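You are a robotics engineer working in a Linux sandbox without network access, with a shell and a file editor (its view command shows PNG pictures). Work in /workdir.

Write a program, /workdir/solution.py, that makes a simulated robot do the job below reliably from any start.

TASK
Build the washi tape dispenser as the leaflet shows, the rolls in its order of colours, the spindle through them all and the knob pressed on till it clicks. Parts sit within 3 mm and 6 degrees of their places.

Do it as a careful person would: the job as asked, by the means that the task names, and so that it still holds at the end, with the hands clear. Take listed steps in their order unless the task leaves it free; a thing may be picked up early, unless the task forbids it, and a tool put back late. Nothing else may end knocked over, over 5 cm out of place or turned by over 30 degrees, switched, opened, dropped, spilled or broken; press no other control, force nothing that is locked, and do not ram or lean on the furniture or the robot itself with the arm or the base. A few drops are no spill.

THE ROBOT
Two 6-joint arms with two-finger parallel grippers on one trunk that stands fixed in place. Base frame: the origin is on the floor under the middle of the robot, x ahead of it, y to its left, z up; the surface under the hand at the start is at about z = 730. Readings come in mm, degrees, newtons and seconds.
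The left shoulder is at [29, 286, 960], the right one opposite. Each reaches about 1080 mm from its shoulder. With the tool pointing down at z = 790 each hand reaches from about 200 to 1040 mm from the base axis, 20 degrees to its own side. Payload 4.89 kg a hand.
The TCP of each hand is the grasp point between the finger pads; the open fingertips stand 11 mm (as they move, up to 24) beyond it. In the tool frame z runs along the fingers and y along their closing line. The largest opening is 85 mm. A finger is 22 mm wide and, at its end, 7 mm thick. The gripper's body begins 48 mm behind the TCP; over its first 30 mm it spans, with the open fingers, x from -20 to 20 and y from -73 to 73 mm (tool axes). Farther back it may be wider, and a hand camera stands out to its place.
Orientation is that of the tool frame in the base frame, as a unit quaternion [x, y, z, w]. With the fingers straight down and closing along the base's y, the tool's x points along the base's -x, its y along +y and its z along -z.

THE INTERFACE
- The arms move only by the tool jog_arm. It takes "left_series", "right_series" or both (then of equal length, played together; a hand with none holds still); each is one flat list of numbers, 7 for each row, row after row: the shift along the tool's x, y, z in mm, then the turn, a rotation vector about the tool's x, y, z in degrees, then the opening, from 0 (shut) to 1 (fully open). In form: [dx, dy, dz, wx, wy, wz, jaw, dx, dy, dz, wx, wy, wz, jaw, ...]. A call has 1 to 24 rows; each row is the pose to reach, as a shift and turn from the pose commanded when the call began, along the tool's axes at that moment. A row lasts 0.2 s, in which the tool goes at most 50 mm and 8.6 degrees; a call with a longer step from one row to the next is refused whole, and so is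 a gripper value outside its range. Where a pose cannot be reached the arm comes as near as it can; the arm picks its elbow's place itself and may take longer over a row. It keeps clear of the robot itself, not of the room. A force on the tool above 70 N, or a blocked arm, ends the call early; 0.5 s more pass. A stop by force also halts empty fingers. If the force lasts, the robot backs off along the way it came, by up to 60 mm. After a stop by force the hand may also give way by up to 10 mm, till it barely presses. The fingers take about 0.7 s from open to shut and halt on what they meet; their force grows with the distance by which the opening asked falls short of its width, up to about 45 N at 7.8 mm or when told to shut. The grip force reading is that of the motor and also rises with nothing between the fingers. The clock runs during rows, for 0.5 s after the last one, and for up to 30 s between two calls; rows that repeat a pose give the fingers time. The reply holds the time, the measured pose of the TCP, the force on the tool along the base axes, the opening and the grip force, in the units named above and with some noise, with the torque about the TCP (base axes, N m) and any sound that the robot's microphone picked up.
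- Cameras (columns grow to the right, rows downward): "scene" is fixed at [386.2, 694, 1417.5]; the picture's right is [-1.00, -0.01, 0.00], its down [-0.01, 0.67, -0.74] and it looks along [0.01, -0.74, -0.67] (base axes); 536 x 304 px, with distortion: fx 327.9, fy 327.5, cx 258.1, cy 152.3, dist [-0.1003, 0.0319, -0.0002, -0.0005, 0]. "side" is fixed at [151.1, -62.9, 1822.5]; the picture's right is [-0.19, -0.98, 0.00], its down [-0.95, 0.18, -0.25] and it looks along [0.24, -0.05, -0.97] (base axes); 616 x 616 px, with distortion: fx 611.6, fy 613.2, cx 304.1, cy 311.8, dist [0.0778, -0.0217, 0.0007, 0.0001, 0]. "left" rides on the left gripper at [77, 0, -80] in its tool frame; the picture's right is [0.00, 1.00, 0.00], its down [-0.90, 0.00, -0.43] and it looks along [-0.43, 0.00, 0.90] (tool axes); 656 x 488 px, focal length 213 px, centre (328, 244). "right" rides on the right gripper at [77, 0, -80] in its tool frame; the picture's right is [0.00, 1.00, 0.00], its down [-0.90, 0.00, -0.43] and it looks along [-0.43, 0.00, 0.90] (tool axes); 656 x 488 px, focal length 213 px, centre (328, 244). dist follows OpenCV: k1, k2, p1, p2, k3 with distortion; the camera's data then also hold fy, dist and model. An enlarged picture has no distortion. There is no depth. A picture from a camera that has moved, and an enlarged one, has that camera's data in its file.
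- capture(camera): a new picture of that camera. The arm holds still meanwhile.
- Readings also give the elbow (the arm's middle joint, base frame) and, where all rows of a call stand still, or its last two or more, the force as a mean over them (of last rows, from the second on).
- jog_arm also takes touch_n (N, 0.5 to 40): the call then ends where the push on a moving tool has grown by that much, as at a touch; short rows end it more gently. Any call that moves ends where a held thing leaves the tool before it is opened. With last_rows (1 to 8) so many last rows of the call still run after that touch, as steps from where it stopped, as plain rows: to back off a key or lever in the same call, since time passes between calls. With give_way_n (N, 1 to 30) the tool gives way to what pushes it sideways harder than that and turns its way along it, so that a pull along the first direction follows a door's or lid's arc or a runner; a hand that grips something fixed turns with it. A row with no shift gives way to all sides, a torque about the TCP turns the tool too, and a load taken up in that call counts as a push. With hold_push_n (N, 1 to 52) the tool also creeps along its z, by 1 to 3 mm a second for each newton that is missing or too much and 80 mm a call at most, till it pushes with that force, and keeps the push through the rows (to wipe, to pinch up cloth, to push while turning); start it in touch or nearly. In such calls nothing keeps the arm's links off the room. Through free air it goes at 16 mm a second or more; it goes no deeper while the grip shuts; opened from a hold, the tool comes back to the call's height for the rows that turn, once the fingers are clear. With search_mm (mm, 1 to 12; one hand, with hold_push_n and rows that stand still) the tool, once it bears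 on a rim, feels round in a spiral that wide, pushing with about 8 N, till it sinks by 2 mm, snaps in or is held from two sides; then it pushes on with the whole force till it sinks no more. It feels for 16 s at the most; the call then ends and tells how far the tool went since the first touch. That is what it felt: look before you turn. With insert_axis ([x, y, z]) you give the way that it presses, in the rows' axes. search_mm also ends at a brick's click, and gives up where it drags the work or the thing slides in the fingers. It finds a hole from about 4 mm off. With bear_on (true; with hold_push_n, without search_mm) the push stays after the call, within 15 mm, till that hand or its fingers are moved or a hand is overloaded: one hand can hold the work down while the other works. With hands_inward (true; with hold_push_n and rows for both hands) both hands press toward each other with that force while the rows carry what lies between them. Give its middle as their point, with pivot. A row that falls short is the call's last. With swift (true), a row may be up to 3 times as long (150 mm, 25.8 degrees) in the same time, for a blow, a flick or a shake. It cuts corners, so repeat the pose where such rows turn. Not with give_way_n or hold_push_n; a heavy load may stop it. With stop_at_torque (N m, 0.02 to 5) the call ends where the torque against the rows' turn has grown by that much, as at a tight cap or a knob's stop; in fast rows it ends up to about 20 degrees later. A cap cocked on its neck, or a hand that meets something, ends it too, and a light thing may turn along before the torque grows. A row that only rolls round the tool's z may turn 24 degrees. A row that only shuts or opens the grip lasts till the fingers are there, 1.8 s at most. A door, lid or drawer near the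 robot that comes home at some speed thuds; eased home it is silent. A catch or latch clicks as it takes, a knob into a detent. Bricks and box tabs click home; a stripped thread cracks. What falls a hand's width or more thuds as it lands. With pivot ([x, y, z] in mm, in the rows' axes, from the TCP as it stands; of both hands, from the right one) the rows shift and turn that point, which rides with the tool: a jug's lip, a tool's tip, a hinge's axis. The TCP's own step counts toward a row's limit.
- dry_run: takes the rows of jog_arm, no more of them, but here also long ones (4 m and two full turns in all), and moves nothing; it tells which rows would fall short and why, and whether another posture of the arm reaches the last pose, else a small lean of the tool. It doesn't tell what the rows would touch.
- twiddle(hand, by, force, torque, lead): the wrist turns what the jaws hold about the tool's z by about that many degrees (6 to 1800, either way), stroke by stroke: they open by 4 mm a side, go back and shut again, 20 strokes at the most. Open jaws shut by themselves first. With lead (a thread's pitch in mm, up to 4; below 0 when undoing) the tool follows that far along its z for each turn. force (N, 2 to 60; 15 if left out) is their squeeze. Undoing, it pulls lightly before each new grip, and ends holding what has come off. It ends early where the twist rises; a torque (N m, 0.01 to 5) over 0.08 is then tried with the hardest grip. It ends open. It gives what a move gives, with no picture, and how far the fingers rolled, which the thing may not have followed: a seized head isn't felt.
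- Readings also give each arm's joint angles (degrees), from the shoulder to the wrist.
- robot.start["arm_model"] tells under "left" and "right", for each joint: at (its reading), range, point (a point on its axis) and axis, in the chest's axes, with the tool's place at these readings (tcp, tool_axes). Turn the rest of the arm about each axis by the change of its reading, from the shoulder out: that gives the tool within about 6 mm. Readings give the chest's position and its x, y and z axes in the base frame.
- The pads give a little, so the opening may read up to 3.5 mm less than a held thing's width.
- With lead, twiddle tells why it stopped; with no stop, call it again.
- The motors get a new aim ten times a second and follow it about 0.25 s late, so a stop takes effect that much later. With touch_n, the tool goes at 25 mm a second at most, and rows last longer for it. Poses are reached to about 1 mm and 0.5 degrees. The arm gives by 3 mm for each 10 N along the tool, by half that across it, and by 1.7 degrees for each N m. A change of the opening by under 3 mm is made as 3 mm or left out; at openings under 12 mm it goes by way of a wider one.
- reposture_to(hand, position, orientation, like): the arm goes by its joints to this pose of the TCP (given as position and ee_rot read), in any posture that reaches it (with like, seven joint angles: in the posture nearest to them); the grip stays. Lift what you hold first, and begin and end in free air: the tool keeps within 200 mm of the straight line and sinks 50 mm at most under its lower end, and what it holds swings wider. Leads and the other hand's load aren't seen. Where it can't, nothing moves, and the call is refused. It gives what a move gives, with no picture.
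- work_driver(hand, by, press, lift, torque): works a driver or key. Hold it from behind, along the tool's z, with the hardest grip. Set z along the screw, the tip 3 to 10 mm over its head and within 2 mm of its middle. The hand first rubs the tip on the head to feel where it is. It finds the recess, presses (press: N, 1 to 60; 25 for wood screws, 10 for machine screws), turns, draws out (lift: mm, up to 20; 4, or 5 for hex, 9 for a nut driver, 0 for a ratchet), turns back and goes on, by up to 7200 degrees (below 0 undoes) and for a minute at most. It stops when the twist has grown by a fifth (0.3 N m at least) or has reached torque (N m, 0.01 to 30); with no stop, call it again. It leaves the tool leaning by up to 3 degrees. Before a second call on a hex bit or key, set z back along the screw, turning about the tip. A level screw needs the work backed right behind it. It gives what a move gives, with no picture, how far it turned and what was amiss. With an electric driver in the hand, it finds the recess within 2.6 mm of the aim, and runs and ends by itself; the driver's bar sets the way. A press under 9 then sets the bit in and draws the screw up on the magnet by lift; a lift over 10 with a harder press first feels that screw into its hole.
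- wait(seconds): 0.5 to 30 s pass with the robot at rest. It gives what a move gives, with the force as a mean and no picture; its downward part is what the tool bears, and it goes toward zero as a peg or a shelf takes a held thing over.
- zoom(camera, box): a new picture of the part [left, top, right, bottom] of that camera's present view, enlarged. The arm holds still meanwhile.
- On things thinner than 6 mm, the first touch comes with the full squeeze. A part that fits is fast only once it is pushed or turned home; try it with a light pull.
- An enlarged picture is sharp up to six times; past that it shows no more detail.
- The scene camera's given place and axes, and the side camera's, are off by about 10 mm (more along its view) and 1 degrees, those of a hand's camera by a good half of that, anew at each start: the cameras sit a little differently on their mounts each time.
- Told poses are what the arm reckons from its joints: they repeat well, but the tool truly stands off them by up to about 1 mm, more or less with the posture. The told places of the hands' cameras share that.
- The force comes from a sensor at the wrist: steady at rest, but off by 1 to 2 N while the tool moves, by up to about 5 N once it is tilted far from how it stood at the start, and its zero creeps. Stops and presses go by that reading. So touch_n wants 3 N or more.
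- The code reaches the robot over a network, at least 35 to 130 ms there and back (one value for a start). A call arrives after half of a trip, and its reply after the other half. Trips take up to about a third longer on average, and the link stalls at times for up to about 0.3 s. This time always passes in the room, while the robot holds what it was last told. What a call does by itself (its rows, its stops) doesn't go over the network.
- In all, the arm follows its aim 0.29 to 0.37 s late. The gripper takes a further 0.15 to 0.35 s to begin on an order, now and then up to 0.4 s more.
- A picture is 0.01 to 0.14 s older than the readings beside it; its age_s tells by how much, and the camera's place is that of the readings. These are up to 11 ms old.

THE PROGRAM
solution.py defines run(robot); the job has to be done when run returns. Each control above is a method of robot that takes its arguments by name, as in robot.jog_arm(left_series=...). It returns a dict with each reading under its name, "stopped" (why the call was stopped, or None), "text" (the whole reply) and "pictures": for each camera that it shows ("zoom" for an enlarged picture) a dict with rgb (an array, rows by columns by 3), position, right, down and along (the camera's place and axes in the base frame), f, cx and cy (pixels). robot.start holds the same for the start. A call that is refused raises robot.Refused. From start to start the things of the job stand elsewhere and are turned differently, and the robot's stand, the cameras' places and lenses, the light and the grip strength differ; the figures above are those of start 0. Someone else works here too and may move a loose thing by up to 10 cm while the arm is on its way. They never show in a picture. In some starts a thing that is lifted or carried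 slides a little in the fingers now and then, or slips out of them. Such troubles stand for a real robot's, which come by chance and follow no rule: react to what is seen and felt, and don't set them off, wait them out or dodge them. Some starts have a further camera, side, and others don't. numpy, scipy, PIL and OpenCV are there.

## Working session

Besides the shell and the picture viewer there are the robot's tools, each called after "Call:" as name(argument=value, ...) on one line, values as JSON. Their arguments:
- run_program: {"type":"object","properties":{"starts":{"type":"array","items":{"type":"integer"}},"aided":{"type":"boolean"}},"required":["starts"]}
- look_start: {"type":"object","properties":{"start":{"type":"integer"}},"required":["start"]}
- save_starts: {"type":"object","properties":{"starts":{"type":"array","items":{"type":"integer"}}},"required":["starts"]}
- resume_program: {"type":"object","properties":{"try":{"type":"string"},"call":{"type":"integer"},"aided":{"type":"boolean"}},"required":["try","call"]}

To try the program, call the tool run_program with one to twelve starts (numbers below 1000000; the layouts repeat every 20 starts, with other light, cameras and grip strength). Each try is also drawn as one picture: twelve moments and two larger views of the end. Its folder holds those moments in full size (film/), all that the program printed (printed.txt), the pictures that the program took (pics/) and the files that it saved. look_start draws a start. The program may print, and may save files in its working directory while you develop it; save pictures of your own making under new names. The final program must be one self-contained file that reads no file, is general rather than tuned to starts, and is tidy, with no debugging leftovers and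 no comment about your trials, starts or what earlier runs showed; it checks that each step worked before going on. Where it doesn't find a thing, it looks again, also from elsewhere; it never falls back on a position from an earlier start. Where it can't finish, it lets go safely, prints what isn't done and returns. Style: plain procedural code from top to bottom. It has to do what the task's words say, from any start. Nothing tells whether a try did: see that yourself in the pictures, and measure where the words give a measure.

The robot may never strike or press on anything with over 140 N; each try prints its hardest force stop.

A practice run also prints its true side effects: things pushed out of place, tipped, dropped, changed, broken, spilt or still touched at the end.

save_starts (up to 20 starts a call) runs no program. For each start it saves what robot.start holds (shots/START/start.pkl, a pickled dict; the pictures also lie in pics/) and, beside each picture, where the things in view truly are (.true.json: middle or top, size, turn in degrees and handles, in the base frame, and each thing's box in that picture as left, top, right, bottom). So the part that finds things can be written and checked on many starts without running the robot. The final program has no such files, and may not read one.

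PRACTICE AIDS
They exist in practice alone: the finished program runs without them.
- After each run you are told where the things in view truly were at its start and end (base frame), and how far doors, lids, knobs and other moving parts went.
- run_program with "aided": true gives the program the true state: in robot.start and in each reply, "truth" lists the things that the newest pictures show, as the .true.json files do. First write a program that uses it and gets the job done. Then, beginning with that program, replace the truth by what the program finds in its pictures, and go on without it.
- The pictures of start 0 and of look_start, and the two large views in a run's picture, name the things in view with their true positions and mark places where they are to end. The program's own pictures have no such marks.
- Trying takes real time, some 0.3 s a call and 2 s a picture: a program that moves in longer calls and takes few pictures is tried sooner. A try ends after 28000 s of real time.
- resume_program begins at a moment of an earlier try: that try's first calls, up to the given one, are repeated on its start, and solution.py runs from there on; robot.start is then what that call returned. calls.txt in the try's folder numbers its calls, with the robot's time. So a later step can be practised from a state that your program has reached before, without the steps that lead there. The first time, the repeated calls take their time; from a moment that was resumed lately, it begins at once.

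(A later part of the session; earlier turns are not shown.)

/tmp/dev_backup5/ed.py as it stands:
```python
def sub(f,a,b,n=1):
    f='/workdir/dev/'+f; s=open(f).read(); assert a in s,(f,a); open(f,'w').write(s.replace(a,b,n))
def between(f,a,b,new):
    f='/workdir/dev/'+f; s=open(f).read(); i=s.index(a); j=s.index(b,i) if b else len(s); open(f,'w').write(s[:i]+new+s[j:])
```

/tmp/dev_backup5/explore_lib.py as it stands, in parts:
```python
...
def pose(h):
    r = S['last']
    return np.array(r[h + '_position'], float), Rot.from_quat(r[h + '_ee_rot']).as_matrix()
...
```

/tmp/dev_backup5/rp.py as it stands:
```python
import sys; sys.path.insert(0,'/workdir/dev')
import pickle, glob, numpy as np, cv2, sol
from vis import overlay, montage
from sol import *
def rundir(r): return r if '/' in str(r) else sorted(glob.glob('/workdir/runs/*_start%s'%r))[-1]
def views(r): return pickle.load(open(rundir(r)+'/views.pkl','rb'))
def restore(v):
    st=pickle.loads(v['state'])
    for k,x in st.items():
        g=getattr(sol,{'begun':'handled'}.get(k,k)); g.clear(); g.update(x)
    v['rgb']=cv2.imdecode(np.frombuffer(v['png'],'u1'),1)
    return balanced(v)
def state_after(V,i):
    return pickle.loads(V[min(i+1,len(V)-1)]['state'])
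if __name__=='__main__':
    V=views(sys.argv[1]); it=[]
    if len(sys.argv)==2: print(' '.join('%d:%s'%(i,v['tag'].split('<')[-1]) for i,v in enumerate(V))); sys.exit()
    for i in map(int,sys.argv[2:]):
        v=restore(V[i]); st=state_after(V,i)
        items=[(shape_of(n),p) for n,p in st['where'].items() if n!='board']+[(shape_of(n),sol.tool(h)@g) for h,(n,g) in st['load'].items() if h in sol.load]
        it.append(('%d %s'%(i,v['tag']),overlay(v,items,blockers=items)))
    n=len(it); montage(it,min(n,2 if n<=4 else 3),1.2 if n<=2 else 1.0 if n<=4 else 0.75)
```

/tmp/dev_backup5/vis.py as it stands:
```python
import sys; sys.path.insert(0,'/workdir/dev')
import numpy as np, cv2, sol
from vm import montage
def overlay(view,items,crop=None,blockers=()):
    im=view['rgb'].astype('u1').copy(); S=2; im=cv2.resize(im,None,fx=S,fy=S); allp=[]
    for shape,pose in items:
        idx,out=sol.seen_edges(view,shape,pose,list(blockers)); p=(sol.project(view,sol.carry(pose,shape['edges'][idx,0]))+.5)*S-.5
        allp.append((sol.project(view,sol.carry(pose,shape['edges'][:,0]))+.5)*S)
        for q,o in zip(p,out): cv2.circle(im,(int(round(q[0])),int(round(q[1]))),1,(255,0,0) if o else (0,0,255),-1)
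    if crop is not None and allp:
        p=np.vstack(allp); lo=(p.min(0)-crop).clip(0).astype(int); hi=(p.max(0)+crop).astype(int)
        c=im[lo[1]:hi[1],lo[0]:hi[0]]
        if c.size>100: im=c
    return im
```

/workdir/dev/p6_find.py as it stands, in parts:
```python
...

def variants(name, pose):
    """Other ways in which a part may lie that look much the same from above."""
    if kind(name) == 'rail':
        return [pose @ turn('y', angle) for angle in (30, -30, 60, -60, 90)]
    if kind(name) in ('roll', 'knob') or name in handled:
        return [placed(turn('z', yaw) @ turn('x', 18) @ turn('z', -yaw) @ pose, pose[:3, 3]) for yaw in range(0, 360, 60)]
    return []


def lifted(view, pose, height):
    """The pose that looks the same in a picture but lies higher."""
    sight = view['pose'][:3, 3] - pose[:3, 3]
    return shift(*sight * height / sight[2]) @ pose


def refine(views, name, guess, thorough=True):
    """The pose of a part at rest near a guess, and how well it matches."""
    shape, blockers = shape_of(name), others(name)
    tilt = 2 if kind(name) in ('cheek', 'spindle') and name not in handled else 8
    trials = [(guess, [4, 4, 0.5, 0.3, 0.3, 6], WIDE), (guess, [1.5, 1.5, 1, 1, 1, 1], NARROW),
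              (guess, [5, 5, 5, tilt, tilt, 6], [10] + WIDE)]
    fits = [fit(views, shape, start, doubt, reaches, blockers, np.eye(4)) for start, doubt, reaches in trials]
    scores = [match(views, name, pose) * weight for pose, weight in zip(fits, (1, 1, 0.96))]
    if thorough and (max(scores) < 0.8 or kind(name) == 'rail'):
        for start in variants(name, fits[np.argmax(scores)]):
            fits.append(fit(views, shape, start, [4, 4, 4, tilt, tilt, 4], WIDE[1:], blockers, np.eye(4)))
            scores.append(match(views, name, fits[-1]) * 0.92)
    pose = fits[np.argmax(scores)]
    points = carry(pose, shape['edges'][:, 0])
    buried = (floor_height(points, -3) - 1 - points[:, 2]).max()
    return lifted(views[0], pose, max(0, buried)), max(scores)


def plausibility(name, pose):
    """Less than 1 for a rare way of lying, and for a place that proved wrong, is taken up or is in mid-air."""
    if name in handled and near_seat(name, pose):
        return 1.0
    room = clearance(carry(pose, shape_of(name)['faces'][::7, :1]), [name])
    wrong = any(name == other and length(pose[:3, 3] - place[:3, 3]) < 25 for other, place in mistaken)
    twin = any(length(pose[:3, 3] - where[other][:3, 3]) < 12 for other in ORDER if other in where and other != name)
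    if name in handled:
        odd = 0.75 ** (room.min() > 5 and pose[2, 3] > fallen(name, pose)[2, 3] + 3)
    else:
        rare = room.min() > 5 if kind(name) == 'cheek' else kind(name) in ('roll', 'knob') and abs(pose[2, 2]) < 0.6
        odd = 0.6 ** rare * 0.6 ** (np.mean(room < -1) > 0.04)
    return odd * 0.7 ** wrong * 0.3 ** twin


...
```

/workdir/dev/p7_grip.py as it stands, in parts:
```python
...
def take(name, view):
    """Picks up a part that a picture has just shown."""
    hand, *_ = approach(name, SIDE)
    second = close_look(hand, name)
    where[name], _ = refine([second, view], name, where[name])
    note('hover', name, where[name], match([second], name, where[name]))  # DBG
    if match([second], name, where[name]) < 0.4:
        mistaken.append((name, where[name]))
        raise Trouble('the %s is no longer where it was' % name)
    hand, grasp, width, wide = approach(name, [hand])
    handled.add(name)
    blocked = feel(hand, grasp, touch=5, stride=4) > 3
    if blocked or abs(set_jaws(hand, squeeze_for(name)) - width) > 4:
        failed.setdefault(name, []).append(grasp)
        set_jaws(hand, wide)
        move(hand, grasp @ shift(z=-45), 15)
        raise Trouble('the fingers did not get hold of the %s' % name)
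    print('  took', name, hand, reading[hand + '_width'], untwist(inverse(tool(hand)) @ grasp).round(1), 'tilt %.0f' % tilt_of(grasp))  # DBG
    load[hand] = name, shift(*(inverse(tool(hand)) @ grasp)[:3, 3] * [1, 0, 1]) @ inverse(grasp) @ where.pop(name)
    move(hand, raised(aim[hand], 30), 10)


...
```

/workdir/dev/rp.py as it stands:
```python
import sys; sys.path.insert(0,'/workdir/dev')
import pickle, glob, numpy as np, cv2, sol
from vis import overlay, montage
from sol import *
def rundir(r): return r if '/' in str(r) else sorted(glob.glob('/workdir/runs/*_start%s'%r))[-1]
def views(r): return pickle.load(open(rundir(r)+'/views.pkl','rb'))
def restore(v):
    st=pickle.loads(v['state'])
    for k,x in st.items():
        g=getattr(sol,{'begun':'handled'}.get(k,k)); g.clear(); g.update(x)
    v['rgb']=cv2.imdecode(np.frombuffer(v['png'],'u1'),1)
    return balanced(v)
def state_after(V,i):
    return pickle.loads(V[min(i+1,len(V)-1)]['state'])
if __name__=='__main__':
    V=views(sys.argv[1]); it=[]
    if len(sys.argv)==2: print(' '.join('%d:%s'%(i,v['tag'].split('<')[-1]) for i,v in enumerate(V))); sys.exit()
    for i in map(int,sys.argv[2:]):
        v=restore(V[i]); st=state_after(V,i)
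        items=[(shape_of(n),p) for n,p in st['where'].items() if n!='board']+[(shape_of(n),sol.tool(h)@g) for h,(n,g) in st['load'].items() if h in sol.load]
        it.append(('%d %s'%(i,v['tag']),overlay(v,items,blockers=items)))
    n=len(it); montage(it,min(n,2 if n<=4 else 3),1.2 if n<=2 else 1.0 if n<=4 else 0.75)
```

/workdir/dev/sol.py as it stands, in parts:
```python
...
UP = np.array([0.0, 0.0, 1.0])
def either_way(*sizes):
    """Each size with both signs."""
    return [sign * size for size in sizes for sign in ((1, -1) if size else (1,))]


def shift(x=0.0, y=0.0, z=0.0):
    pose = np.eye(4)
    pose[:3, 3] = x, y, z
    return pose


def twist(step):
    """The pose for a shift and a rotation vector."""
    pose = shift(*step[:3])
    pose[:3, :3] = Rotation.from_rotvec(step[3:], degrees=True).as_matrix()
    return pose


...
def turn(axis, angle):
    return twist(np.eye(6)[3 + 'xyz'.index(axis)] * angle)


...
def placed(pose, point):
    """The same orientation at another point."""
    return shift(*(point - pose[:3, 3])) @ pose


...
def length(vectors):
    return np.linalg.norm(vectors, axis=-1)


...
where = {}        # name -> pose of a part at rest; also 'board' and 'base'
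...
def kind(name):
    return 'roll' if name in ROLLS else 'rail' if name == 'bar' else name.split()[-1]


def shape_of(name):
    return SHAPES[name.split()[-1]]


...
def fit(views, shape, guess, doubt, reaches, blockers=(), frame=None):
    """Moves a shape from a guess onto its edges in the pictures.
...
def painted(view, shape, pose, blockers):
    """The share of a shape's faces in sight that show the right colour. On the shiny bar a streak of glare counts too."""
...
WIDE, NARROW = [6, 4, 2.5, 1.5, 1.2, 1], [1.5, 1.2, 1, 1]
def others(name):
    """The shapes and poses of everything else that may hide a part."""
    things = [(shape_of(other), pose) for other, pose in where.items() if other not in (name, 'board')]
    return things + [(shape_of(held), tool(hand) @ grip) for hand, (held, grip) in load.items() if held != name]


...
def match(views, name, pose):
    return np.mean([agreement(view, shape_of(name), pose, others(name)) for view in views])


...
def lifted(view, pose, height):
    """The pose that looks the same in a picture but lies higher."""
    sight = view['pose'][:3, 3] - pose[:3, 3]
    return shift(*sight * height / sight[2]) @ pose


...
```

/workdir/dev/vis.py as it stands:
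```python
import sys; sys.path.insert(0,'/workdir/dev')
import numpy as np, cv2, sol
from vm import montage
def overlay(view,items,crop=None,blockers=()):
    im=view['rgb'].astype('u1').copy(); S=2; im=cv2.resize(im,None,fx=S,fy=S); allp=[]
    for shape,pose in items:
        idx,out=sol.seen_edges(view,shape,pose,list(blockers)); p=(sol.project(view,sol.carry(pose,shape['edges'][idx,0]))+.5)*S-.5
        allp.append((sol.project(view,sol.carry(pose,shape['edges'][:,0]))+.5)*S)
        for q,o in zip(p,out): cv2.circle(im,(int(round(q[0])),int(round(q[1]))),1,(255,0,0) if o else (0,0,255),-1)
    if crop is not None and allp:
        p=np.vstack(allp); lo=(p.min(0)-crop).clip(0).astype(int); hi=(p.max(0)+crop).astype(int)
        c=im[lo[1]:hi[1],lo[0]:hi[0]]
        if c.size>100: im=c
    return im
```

View /tmp/b.png

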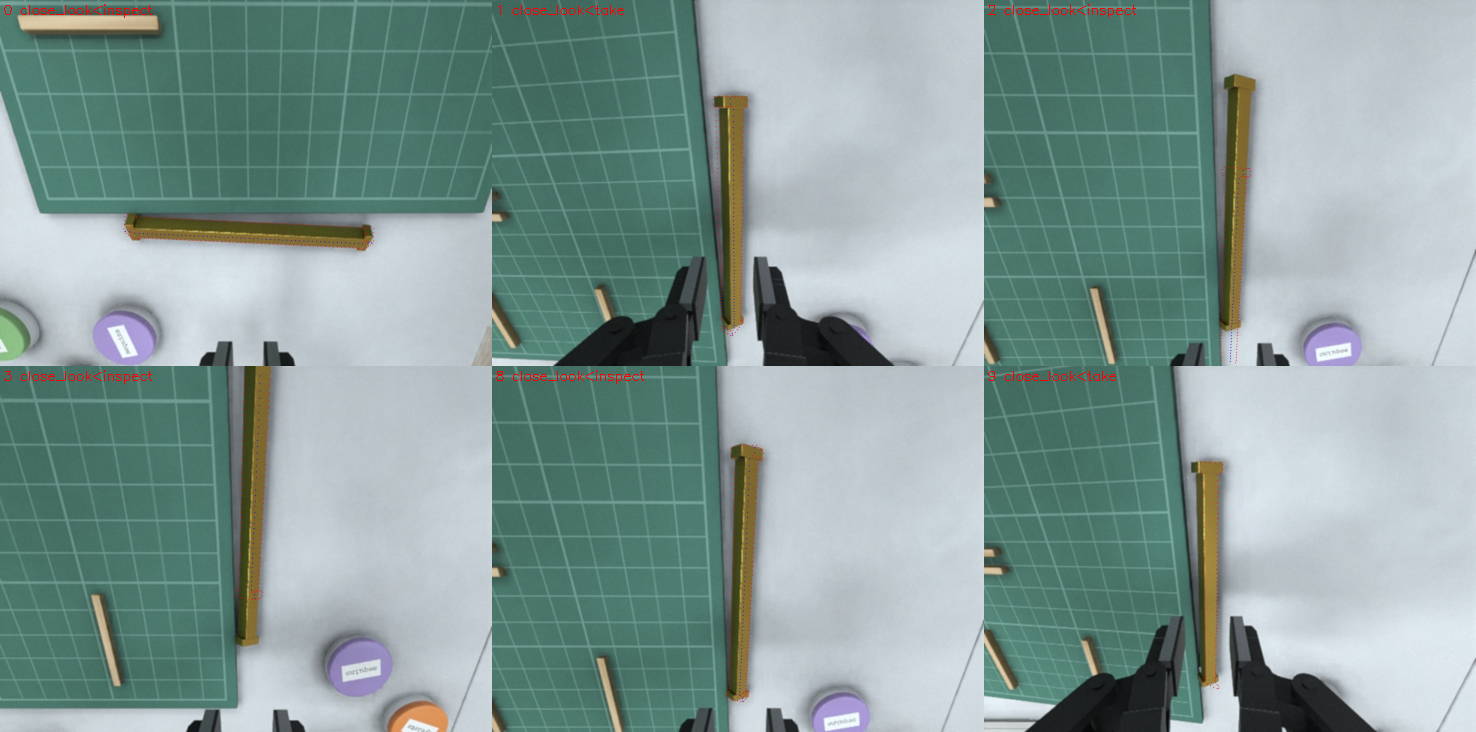

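View /tmp/a.png

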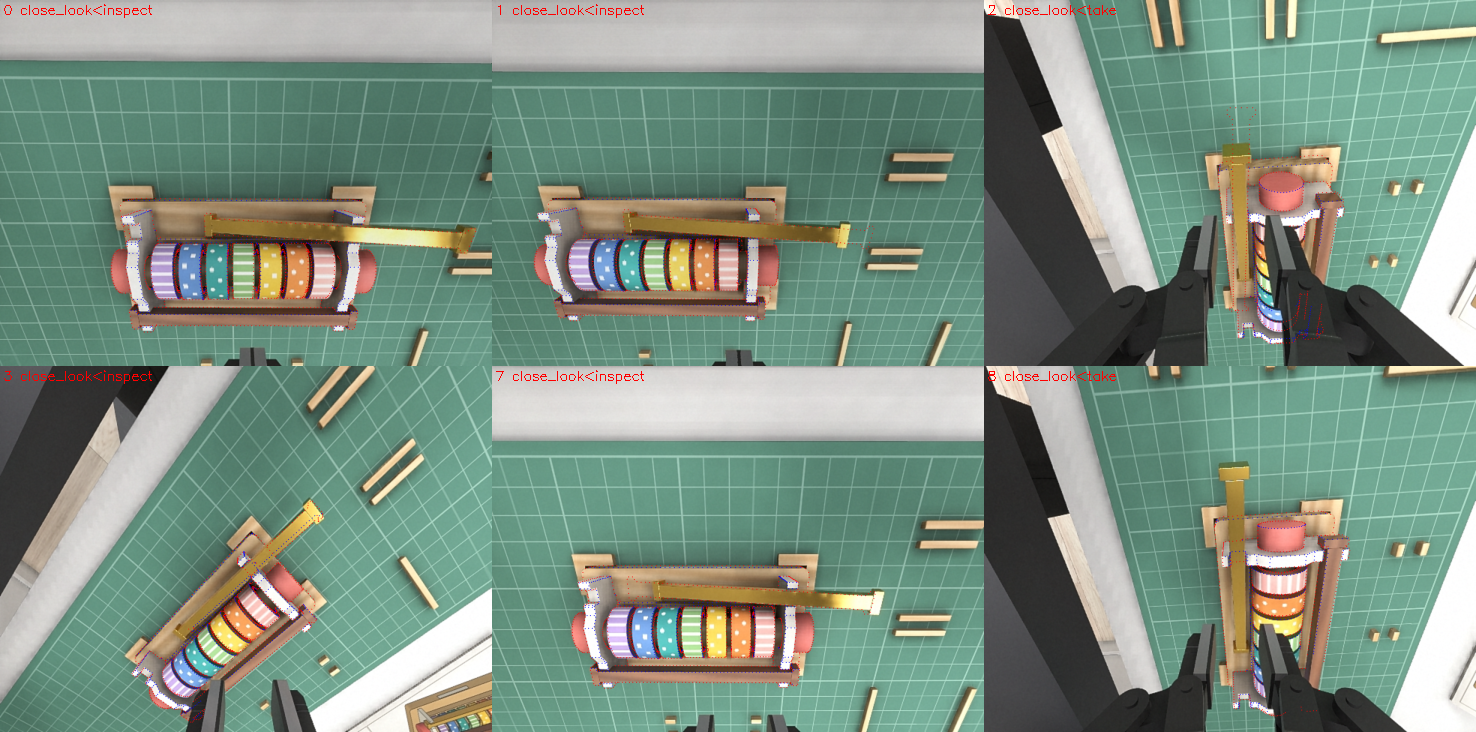

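```bash
cd /workdir; cat > /tmp/t.py <<'E'
import sys,time,re,glob; sys.path.insert(0,'/workdir/dev')
from rp import *
def show(tag,vs,p): print(tag,p[:3,3].round(1),'axis',p[:3,1].round(2),'z',p[:3,2].round(2),[ (round(painted(v,shape_of('bar'),p,others('bar')),2),round(match([v],'bar',p),2)) for v in vs])
V=views('/workdir/runs/022_start2'); a=restore(V[0]); b=restore(V[1]); g=sol.where['bar']; vs=[b,a]
show('guess',vs,g)
for ang in (0,30,-30,60,-60,90):
    p=fit(vs,shape_of('bar'),g@turn('y',ang),[4,4,4,8,8,4],WIDE[1:],others('bar'),np.eye(4)); show(ang,vs,p)
for s in (35,-35):
    T=shift(544,443,739)@turn('z',177+90)@turn('y',s); show('true',vs,T); show(' fit',vs,fit(vs,shape_of('bar'),T,[2,2,2,4,4,2],NARROW,others('bar'),np.eye(4)))
V=views('/workdir/runs/024_start3'); a=restore(V[1]); b=restore(V[2]); g=sol.where['bar']; vs=[b,a]
show('guess',vs,g)
for ang in (0,12,-12,25,-25):
  for h in (0,-15):
    st=lifted(a,g,h); st=placed(twist(np.r_[0,0,0,np.cross(g[:3,1],UP)*ang])@st,st[:3,3])
    p=fit(vs,shape_of('bar'),st,[8,8,8,8,8,4],[10]+WIDE,others('bar'),np.eye(4)); show((ang,h),vs,p)
E
python3 /tmp/t.py
```

```text
guess [543.6 443.1 739.7] axis [-1.    0.05  0.01] z [0.05 0.85 0.52] [(np.float64(0.69), np.float64(0.27)), (np.float64(0.93), np.float64(0.73))]
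0 [544.1 442.7 742. ] axis [-1.    0.05 -0.01] z [0.04 0.88 0.48] [(np.float64(0.61), np.float64(0.37)), (np.float64(0.91), np.float64(0.7))]
30 [543.9 444.2 736. ] axis [-1.    0.05 -0.  ] z [ 0.05  1.   -0.02] [(np.float64(0.78), np.float64(0.37)), (np.float64(0.97), np.float64(0.5))]
-30 [543.8 443.2 737.2] axis [-1.    0.05  0.01] z [0.03 0.54 0.84] [(np.float64(0.53), np.float64(0.44)), (np.float64(0.89), np.float64(0.61))]
60 [543.9 442.6 738.7] axis [-1.    0.05 -0.  ] z [ 0.05  0.89 -0.45] [(np.float64(0.47), np.float64(0.25)), (np.float64(0.83), np.float64(0.42))]
-60 [543.8 445.2 734.8] axis [-1.    0.05 -0.  ] z [-0.    0.01  1.  ] [(np.float64(0.99), np.float64(0.52)), (np.float64(0.98), np.float64(0.5))]
90 [543.9 442.6 742.2] axis [-1.    0.05 -0.  ] z [ 0.03  0.62 -0.78] [(np.float64(0.59), np.float64(0.36)), (np.float64(0.91), np.float64(0.71))]
true [544. 443. 739.] axis [ 1.   -0.05  0.  ] z [-0.03 -0.57  0.82] [(np.float64(0.72), np.float64(0.33)), (np.float64(0.94), np.float64(0.61))]
 fit [544.  442.7 741.7] axis [ 1.   -0.05  0.01] z [-0.04 -0.62  0.79] [(np.float64(0.6), np.float64(0.36)), (np.float64(0.91), np.float64(0.71))]
true [544. 443. 739.] axis [ 1.   -0.05  0.  ] z [0.03 0.57 0.82] [(np.float64(0.51), np.float64(0.34)), (np.float64(0.9), np.float64(0.54))]
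 fit [543.8 443.2 737.4] axis [ 1.   -0.05 -0.01] z [0.03 0.54 0.84] [(np.float64(0.53), np.float64(0.44)), (np.float64(0.89), np.float64(0.6))]
guess [332.1 -96.4 799.8] axis [-0.07 -1.    0.03] z [-0.01  0.03  1.  ] [(np.float64(0.65), np.float64(0.18)), (np.float64(0.88), np.float64(0.63))]
(0, 0) [332.  -96.4 800.6] axis [-0.06 -1.    0.02] z [-0.01  0.03  1.  ] [(np.float64(0.65), np.float64(0.19)), (np.float64(0.88), np.float64(0.64))]
(0, -15) [ 333.5 -100.7  792.7] axis [-0.05 -1.   -0.03] z [-0.02 -0.03  1.  ] [(np.float64(0.77), np.float64(0.23)), (np.float64(0.91), np.float64(0.69))]
(12, 0) [ 331.6 -100.6  802.6] axis [-0.12 -0.95  0.3 ] z [-0.03  0.31  0.95] [(np.float64(0.55), np.float64(0.16)), (np.float64(0.96), np.float64(0.67))]
(12, -15) [334.8 -98.8 786.9] axis [-0.09 -0.97  0.22] z [-0.02  0.22  0.98] [(np.float64(0.58), np.float64(0.17)), (np.float64(0.99), np.float64(0.64))]
(-12, 0) [ 332.2 -101.5  798.9] axis [-0.03 -0.99 -0.13] z [-0.01 -0.13  0.99] [(np.float64(0.81), np.float64(0.26)), (np.float64(0.89), np.float64(0.67))]
(-12, -15) [ 333.6 -102.1  791.4] axis [-0.03 -0.99 -0.16] z [-0.05 -0.16  0.99] [(np.float64(0.85), np.float64(0.36)), (np.float64(0.91), np.float64(0.73))]
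(25, 0) [332.5 -94.  800.9] axis [-0.13 -0.91  0.39] z [-0.05  0.4   0.92] [(np.float64(0.53), np.float64(0.16)), (np.float64(0.98), np.float64(0.7))]
(25, -15) [333.9 -96.1 793. ] axis [-0.12 -0.94  0.31] z [-0.04  0.32  0.95] [(np.float64(0.56), np.float64(0.15)), (np.float64(0.99), np.float64(0.69))]
(-25, 0) [ 332.3 -108.1  798.7] axis [-0.01 -0.96 -0.29] z [-0.07 -0.29  0.95] [(np.float64(0.97), np.float64(0.42)), (np.float64(0.91), np.float64(0.61))]
(-25, -15) [ 333.8 -106.1  791.4] axis [ 0.   -0.95 -0.32] z [-0.09 -0.31  0.94] [(np.float64(0.96), np.float64(0.75)), (np.float64(0.92), np.float64(0.7))]
```

```bash
cd /workdir; cat > /tmp/x.py <<'E'
from ed import *
between('p6_find.py','def variants(','def lifted(','''def variants(name, pose):
    """Other ways in which a part may lie that look much the same from above: rolled over, or tipped."""
    found = [pose @ turn('y', angle) for angle in either_way(30, 60) + [90]] if kind(name) == 'rail' else []
    if kind(name) in ('roll', 'knob') or name in handled:
        found += [placed(turn('z', yaw) @ turn('x', 18) @ turn('z', -yaw) @ pose, pose[:3, 3]) for yaw in range(0, 360, 60)]
    return found


''')
sub('p6_find.py',"""            fits.append(fit(views, shape, start, [4, 4, 4, tilt, tilt, 4], WIDE[1:], blockers, np.eye(4)))
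""","""            reaches = WIDE[1:] if len(views) == 1 else [14, 10] + WIDE
            fits.append(fit(views, shape, start, [4, 4, 4, tilt, tilt, 4], reaches, blockers, np.eye(4)))
""")
sub('p6_find.py',"""    wrong = any(name == other and length(pose[:3, 3] - place[:3, 3]) < 25 for other, place in mistaken)""",
"""    wrong = any(name == other and length(pose[:3, 3] - place[:3, 3]) < shape_of(name)['radius'] for other, place in mistaken)""")
sub('p7_grip.py',"if match([second], name, where[name]) < 0.4:","if match([second], name, where[name]) < (0.3 if name == 'bar' else 0.4):")
E
cd dev; PYTHONPATH=. python3 /tmp/x.py && cd .. && python3 dev/build.py; cat > /tmp/t.py <<'E'
import sys,time,re,glob; sys.path.insert(0,'/workdir/dev')
from rp import *
def show(tag,vs,p): print(tag,p[:3,3].round(1),'axis',p[:3,1].round(2),'z',p[:3,2].round(2),[ float(round(match([v],'bar',p),2)) for v in vs])
for d,pairs in (('022_start2',[(0,1),(8,9),(10,11)]),('024_start3',[(1,2),(4,5),(7,8),(9,10)]),('023_start10',[(0,1)])):
  V=views('/workdir/runs/'+d)
  for i,j in pairs:
    a=restore(V[i]); b=restore(V[j]); g=sol.where['bar']; vs=[b,a]; t=time.time()
    show((d,i),vs,refine(vs,'bar',g)[0]); print('    %.1fs'%(time.time()-t))
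E
python3 /tmp/t.py
```

```text
1638 lines
('022_start2', 0) [544.1 442.6 742.1] axis [-1.    0.05 -0.01] z [0.04 0.88 0.48] [0.37, 0.7]
    1.0s
('022_start2', 8) [543.9 449.1 740.3] axis [-1.    0.05  0.02] z [ 0.   -0.35  0.94] [0.85, 0.48]
    0.9s
('022_start2', 10) [544.4 453.3 735.5] axis [-0.99  0.1   0.  ] z [ 0. -0.  1.] [0.87, 0.94]
    1.4s
('024_start3', 1) [332.8 -94.8 798.3] axis [-0.02 -0.98 -0.21] z [-0.03 -0.21  0.98] [0.39, 0.61]
    1.5s
('024_start3', 4) [332.7 -83.9 761.3] axis [-0.02 -0.99 -0.17] z [-0.7  -0.11  0.7 ] [0.09, 0.13]
    1.7s
('024_start3', 7) [ 332.8 -117.9  792.1] axis [ 0.   -0.95 -0.31] z [ 0.01 -0.31  0.95] [0.69, 0.63]
    1.6s
('024_start3', 9) [385.2 130.1 743.8] axis [-0.7   0.71 -0.  ] z [-0.  0.  1.] [0.94, 0.95]
    1.4s
('023_start10', 0) [331.   28.7 796.2] axis [-0.    1.    0.05] z [ 0.01 -0.05  1.  ] [0.88, 0.96]
    1.5s
```

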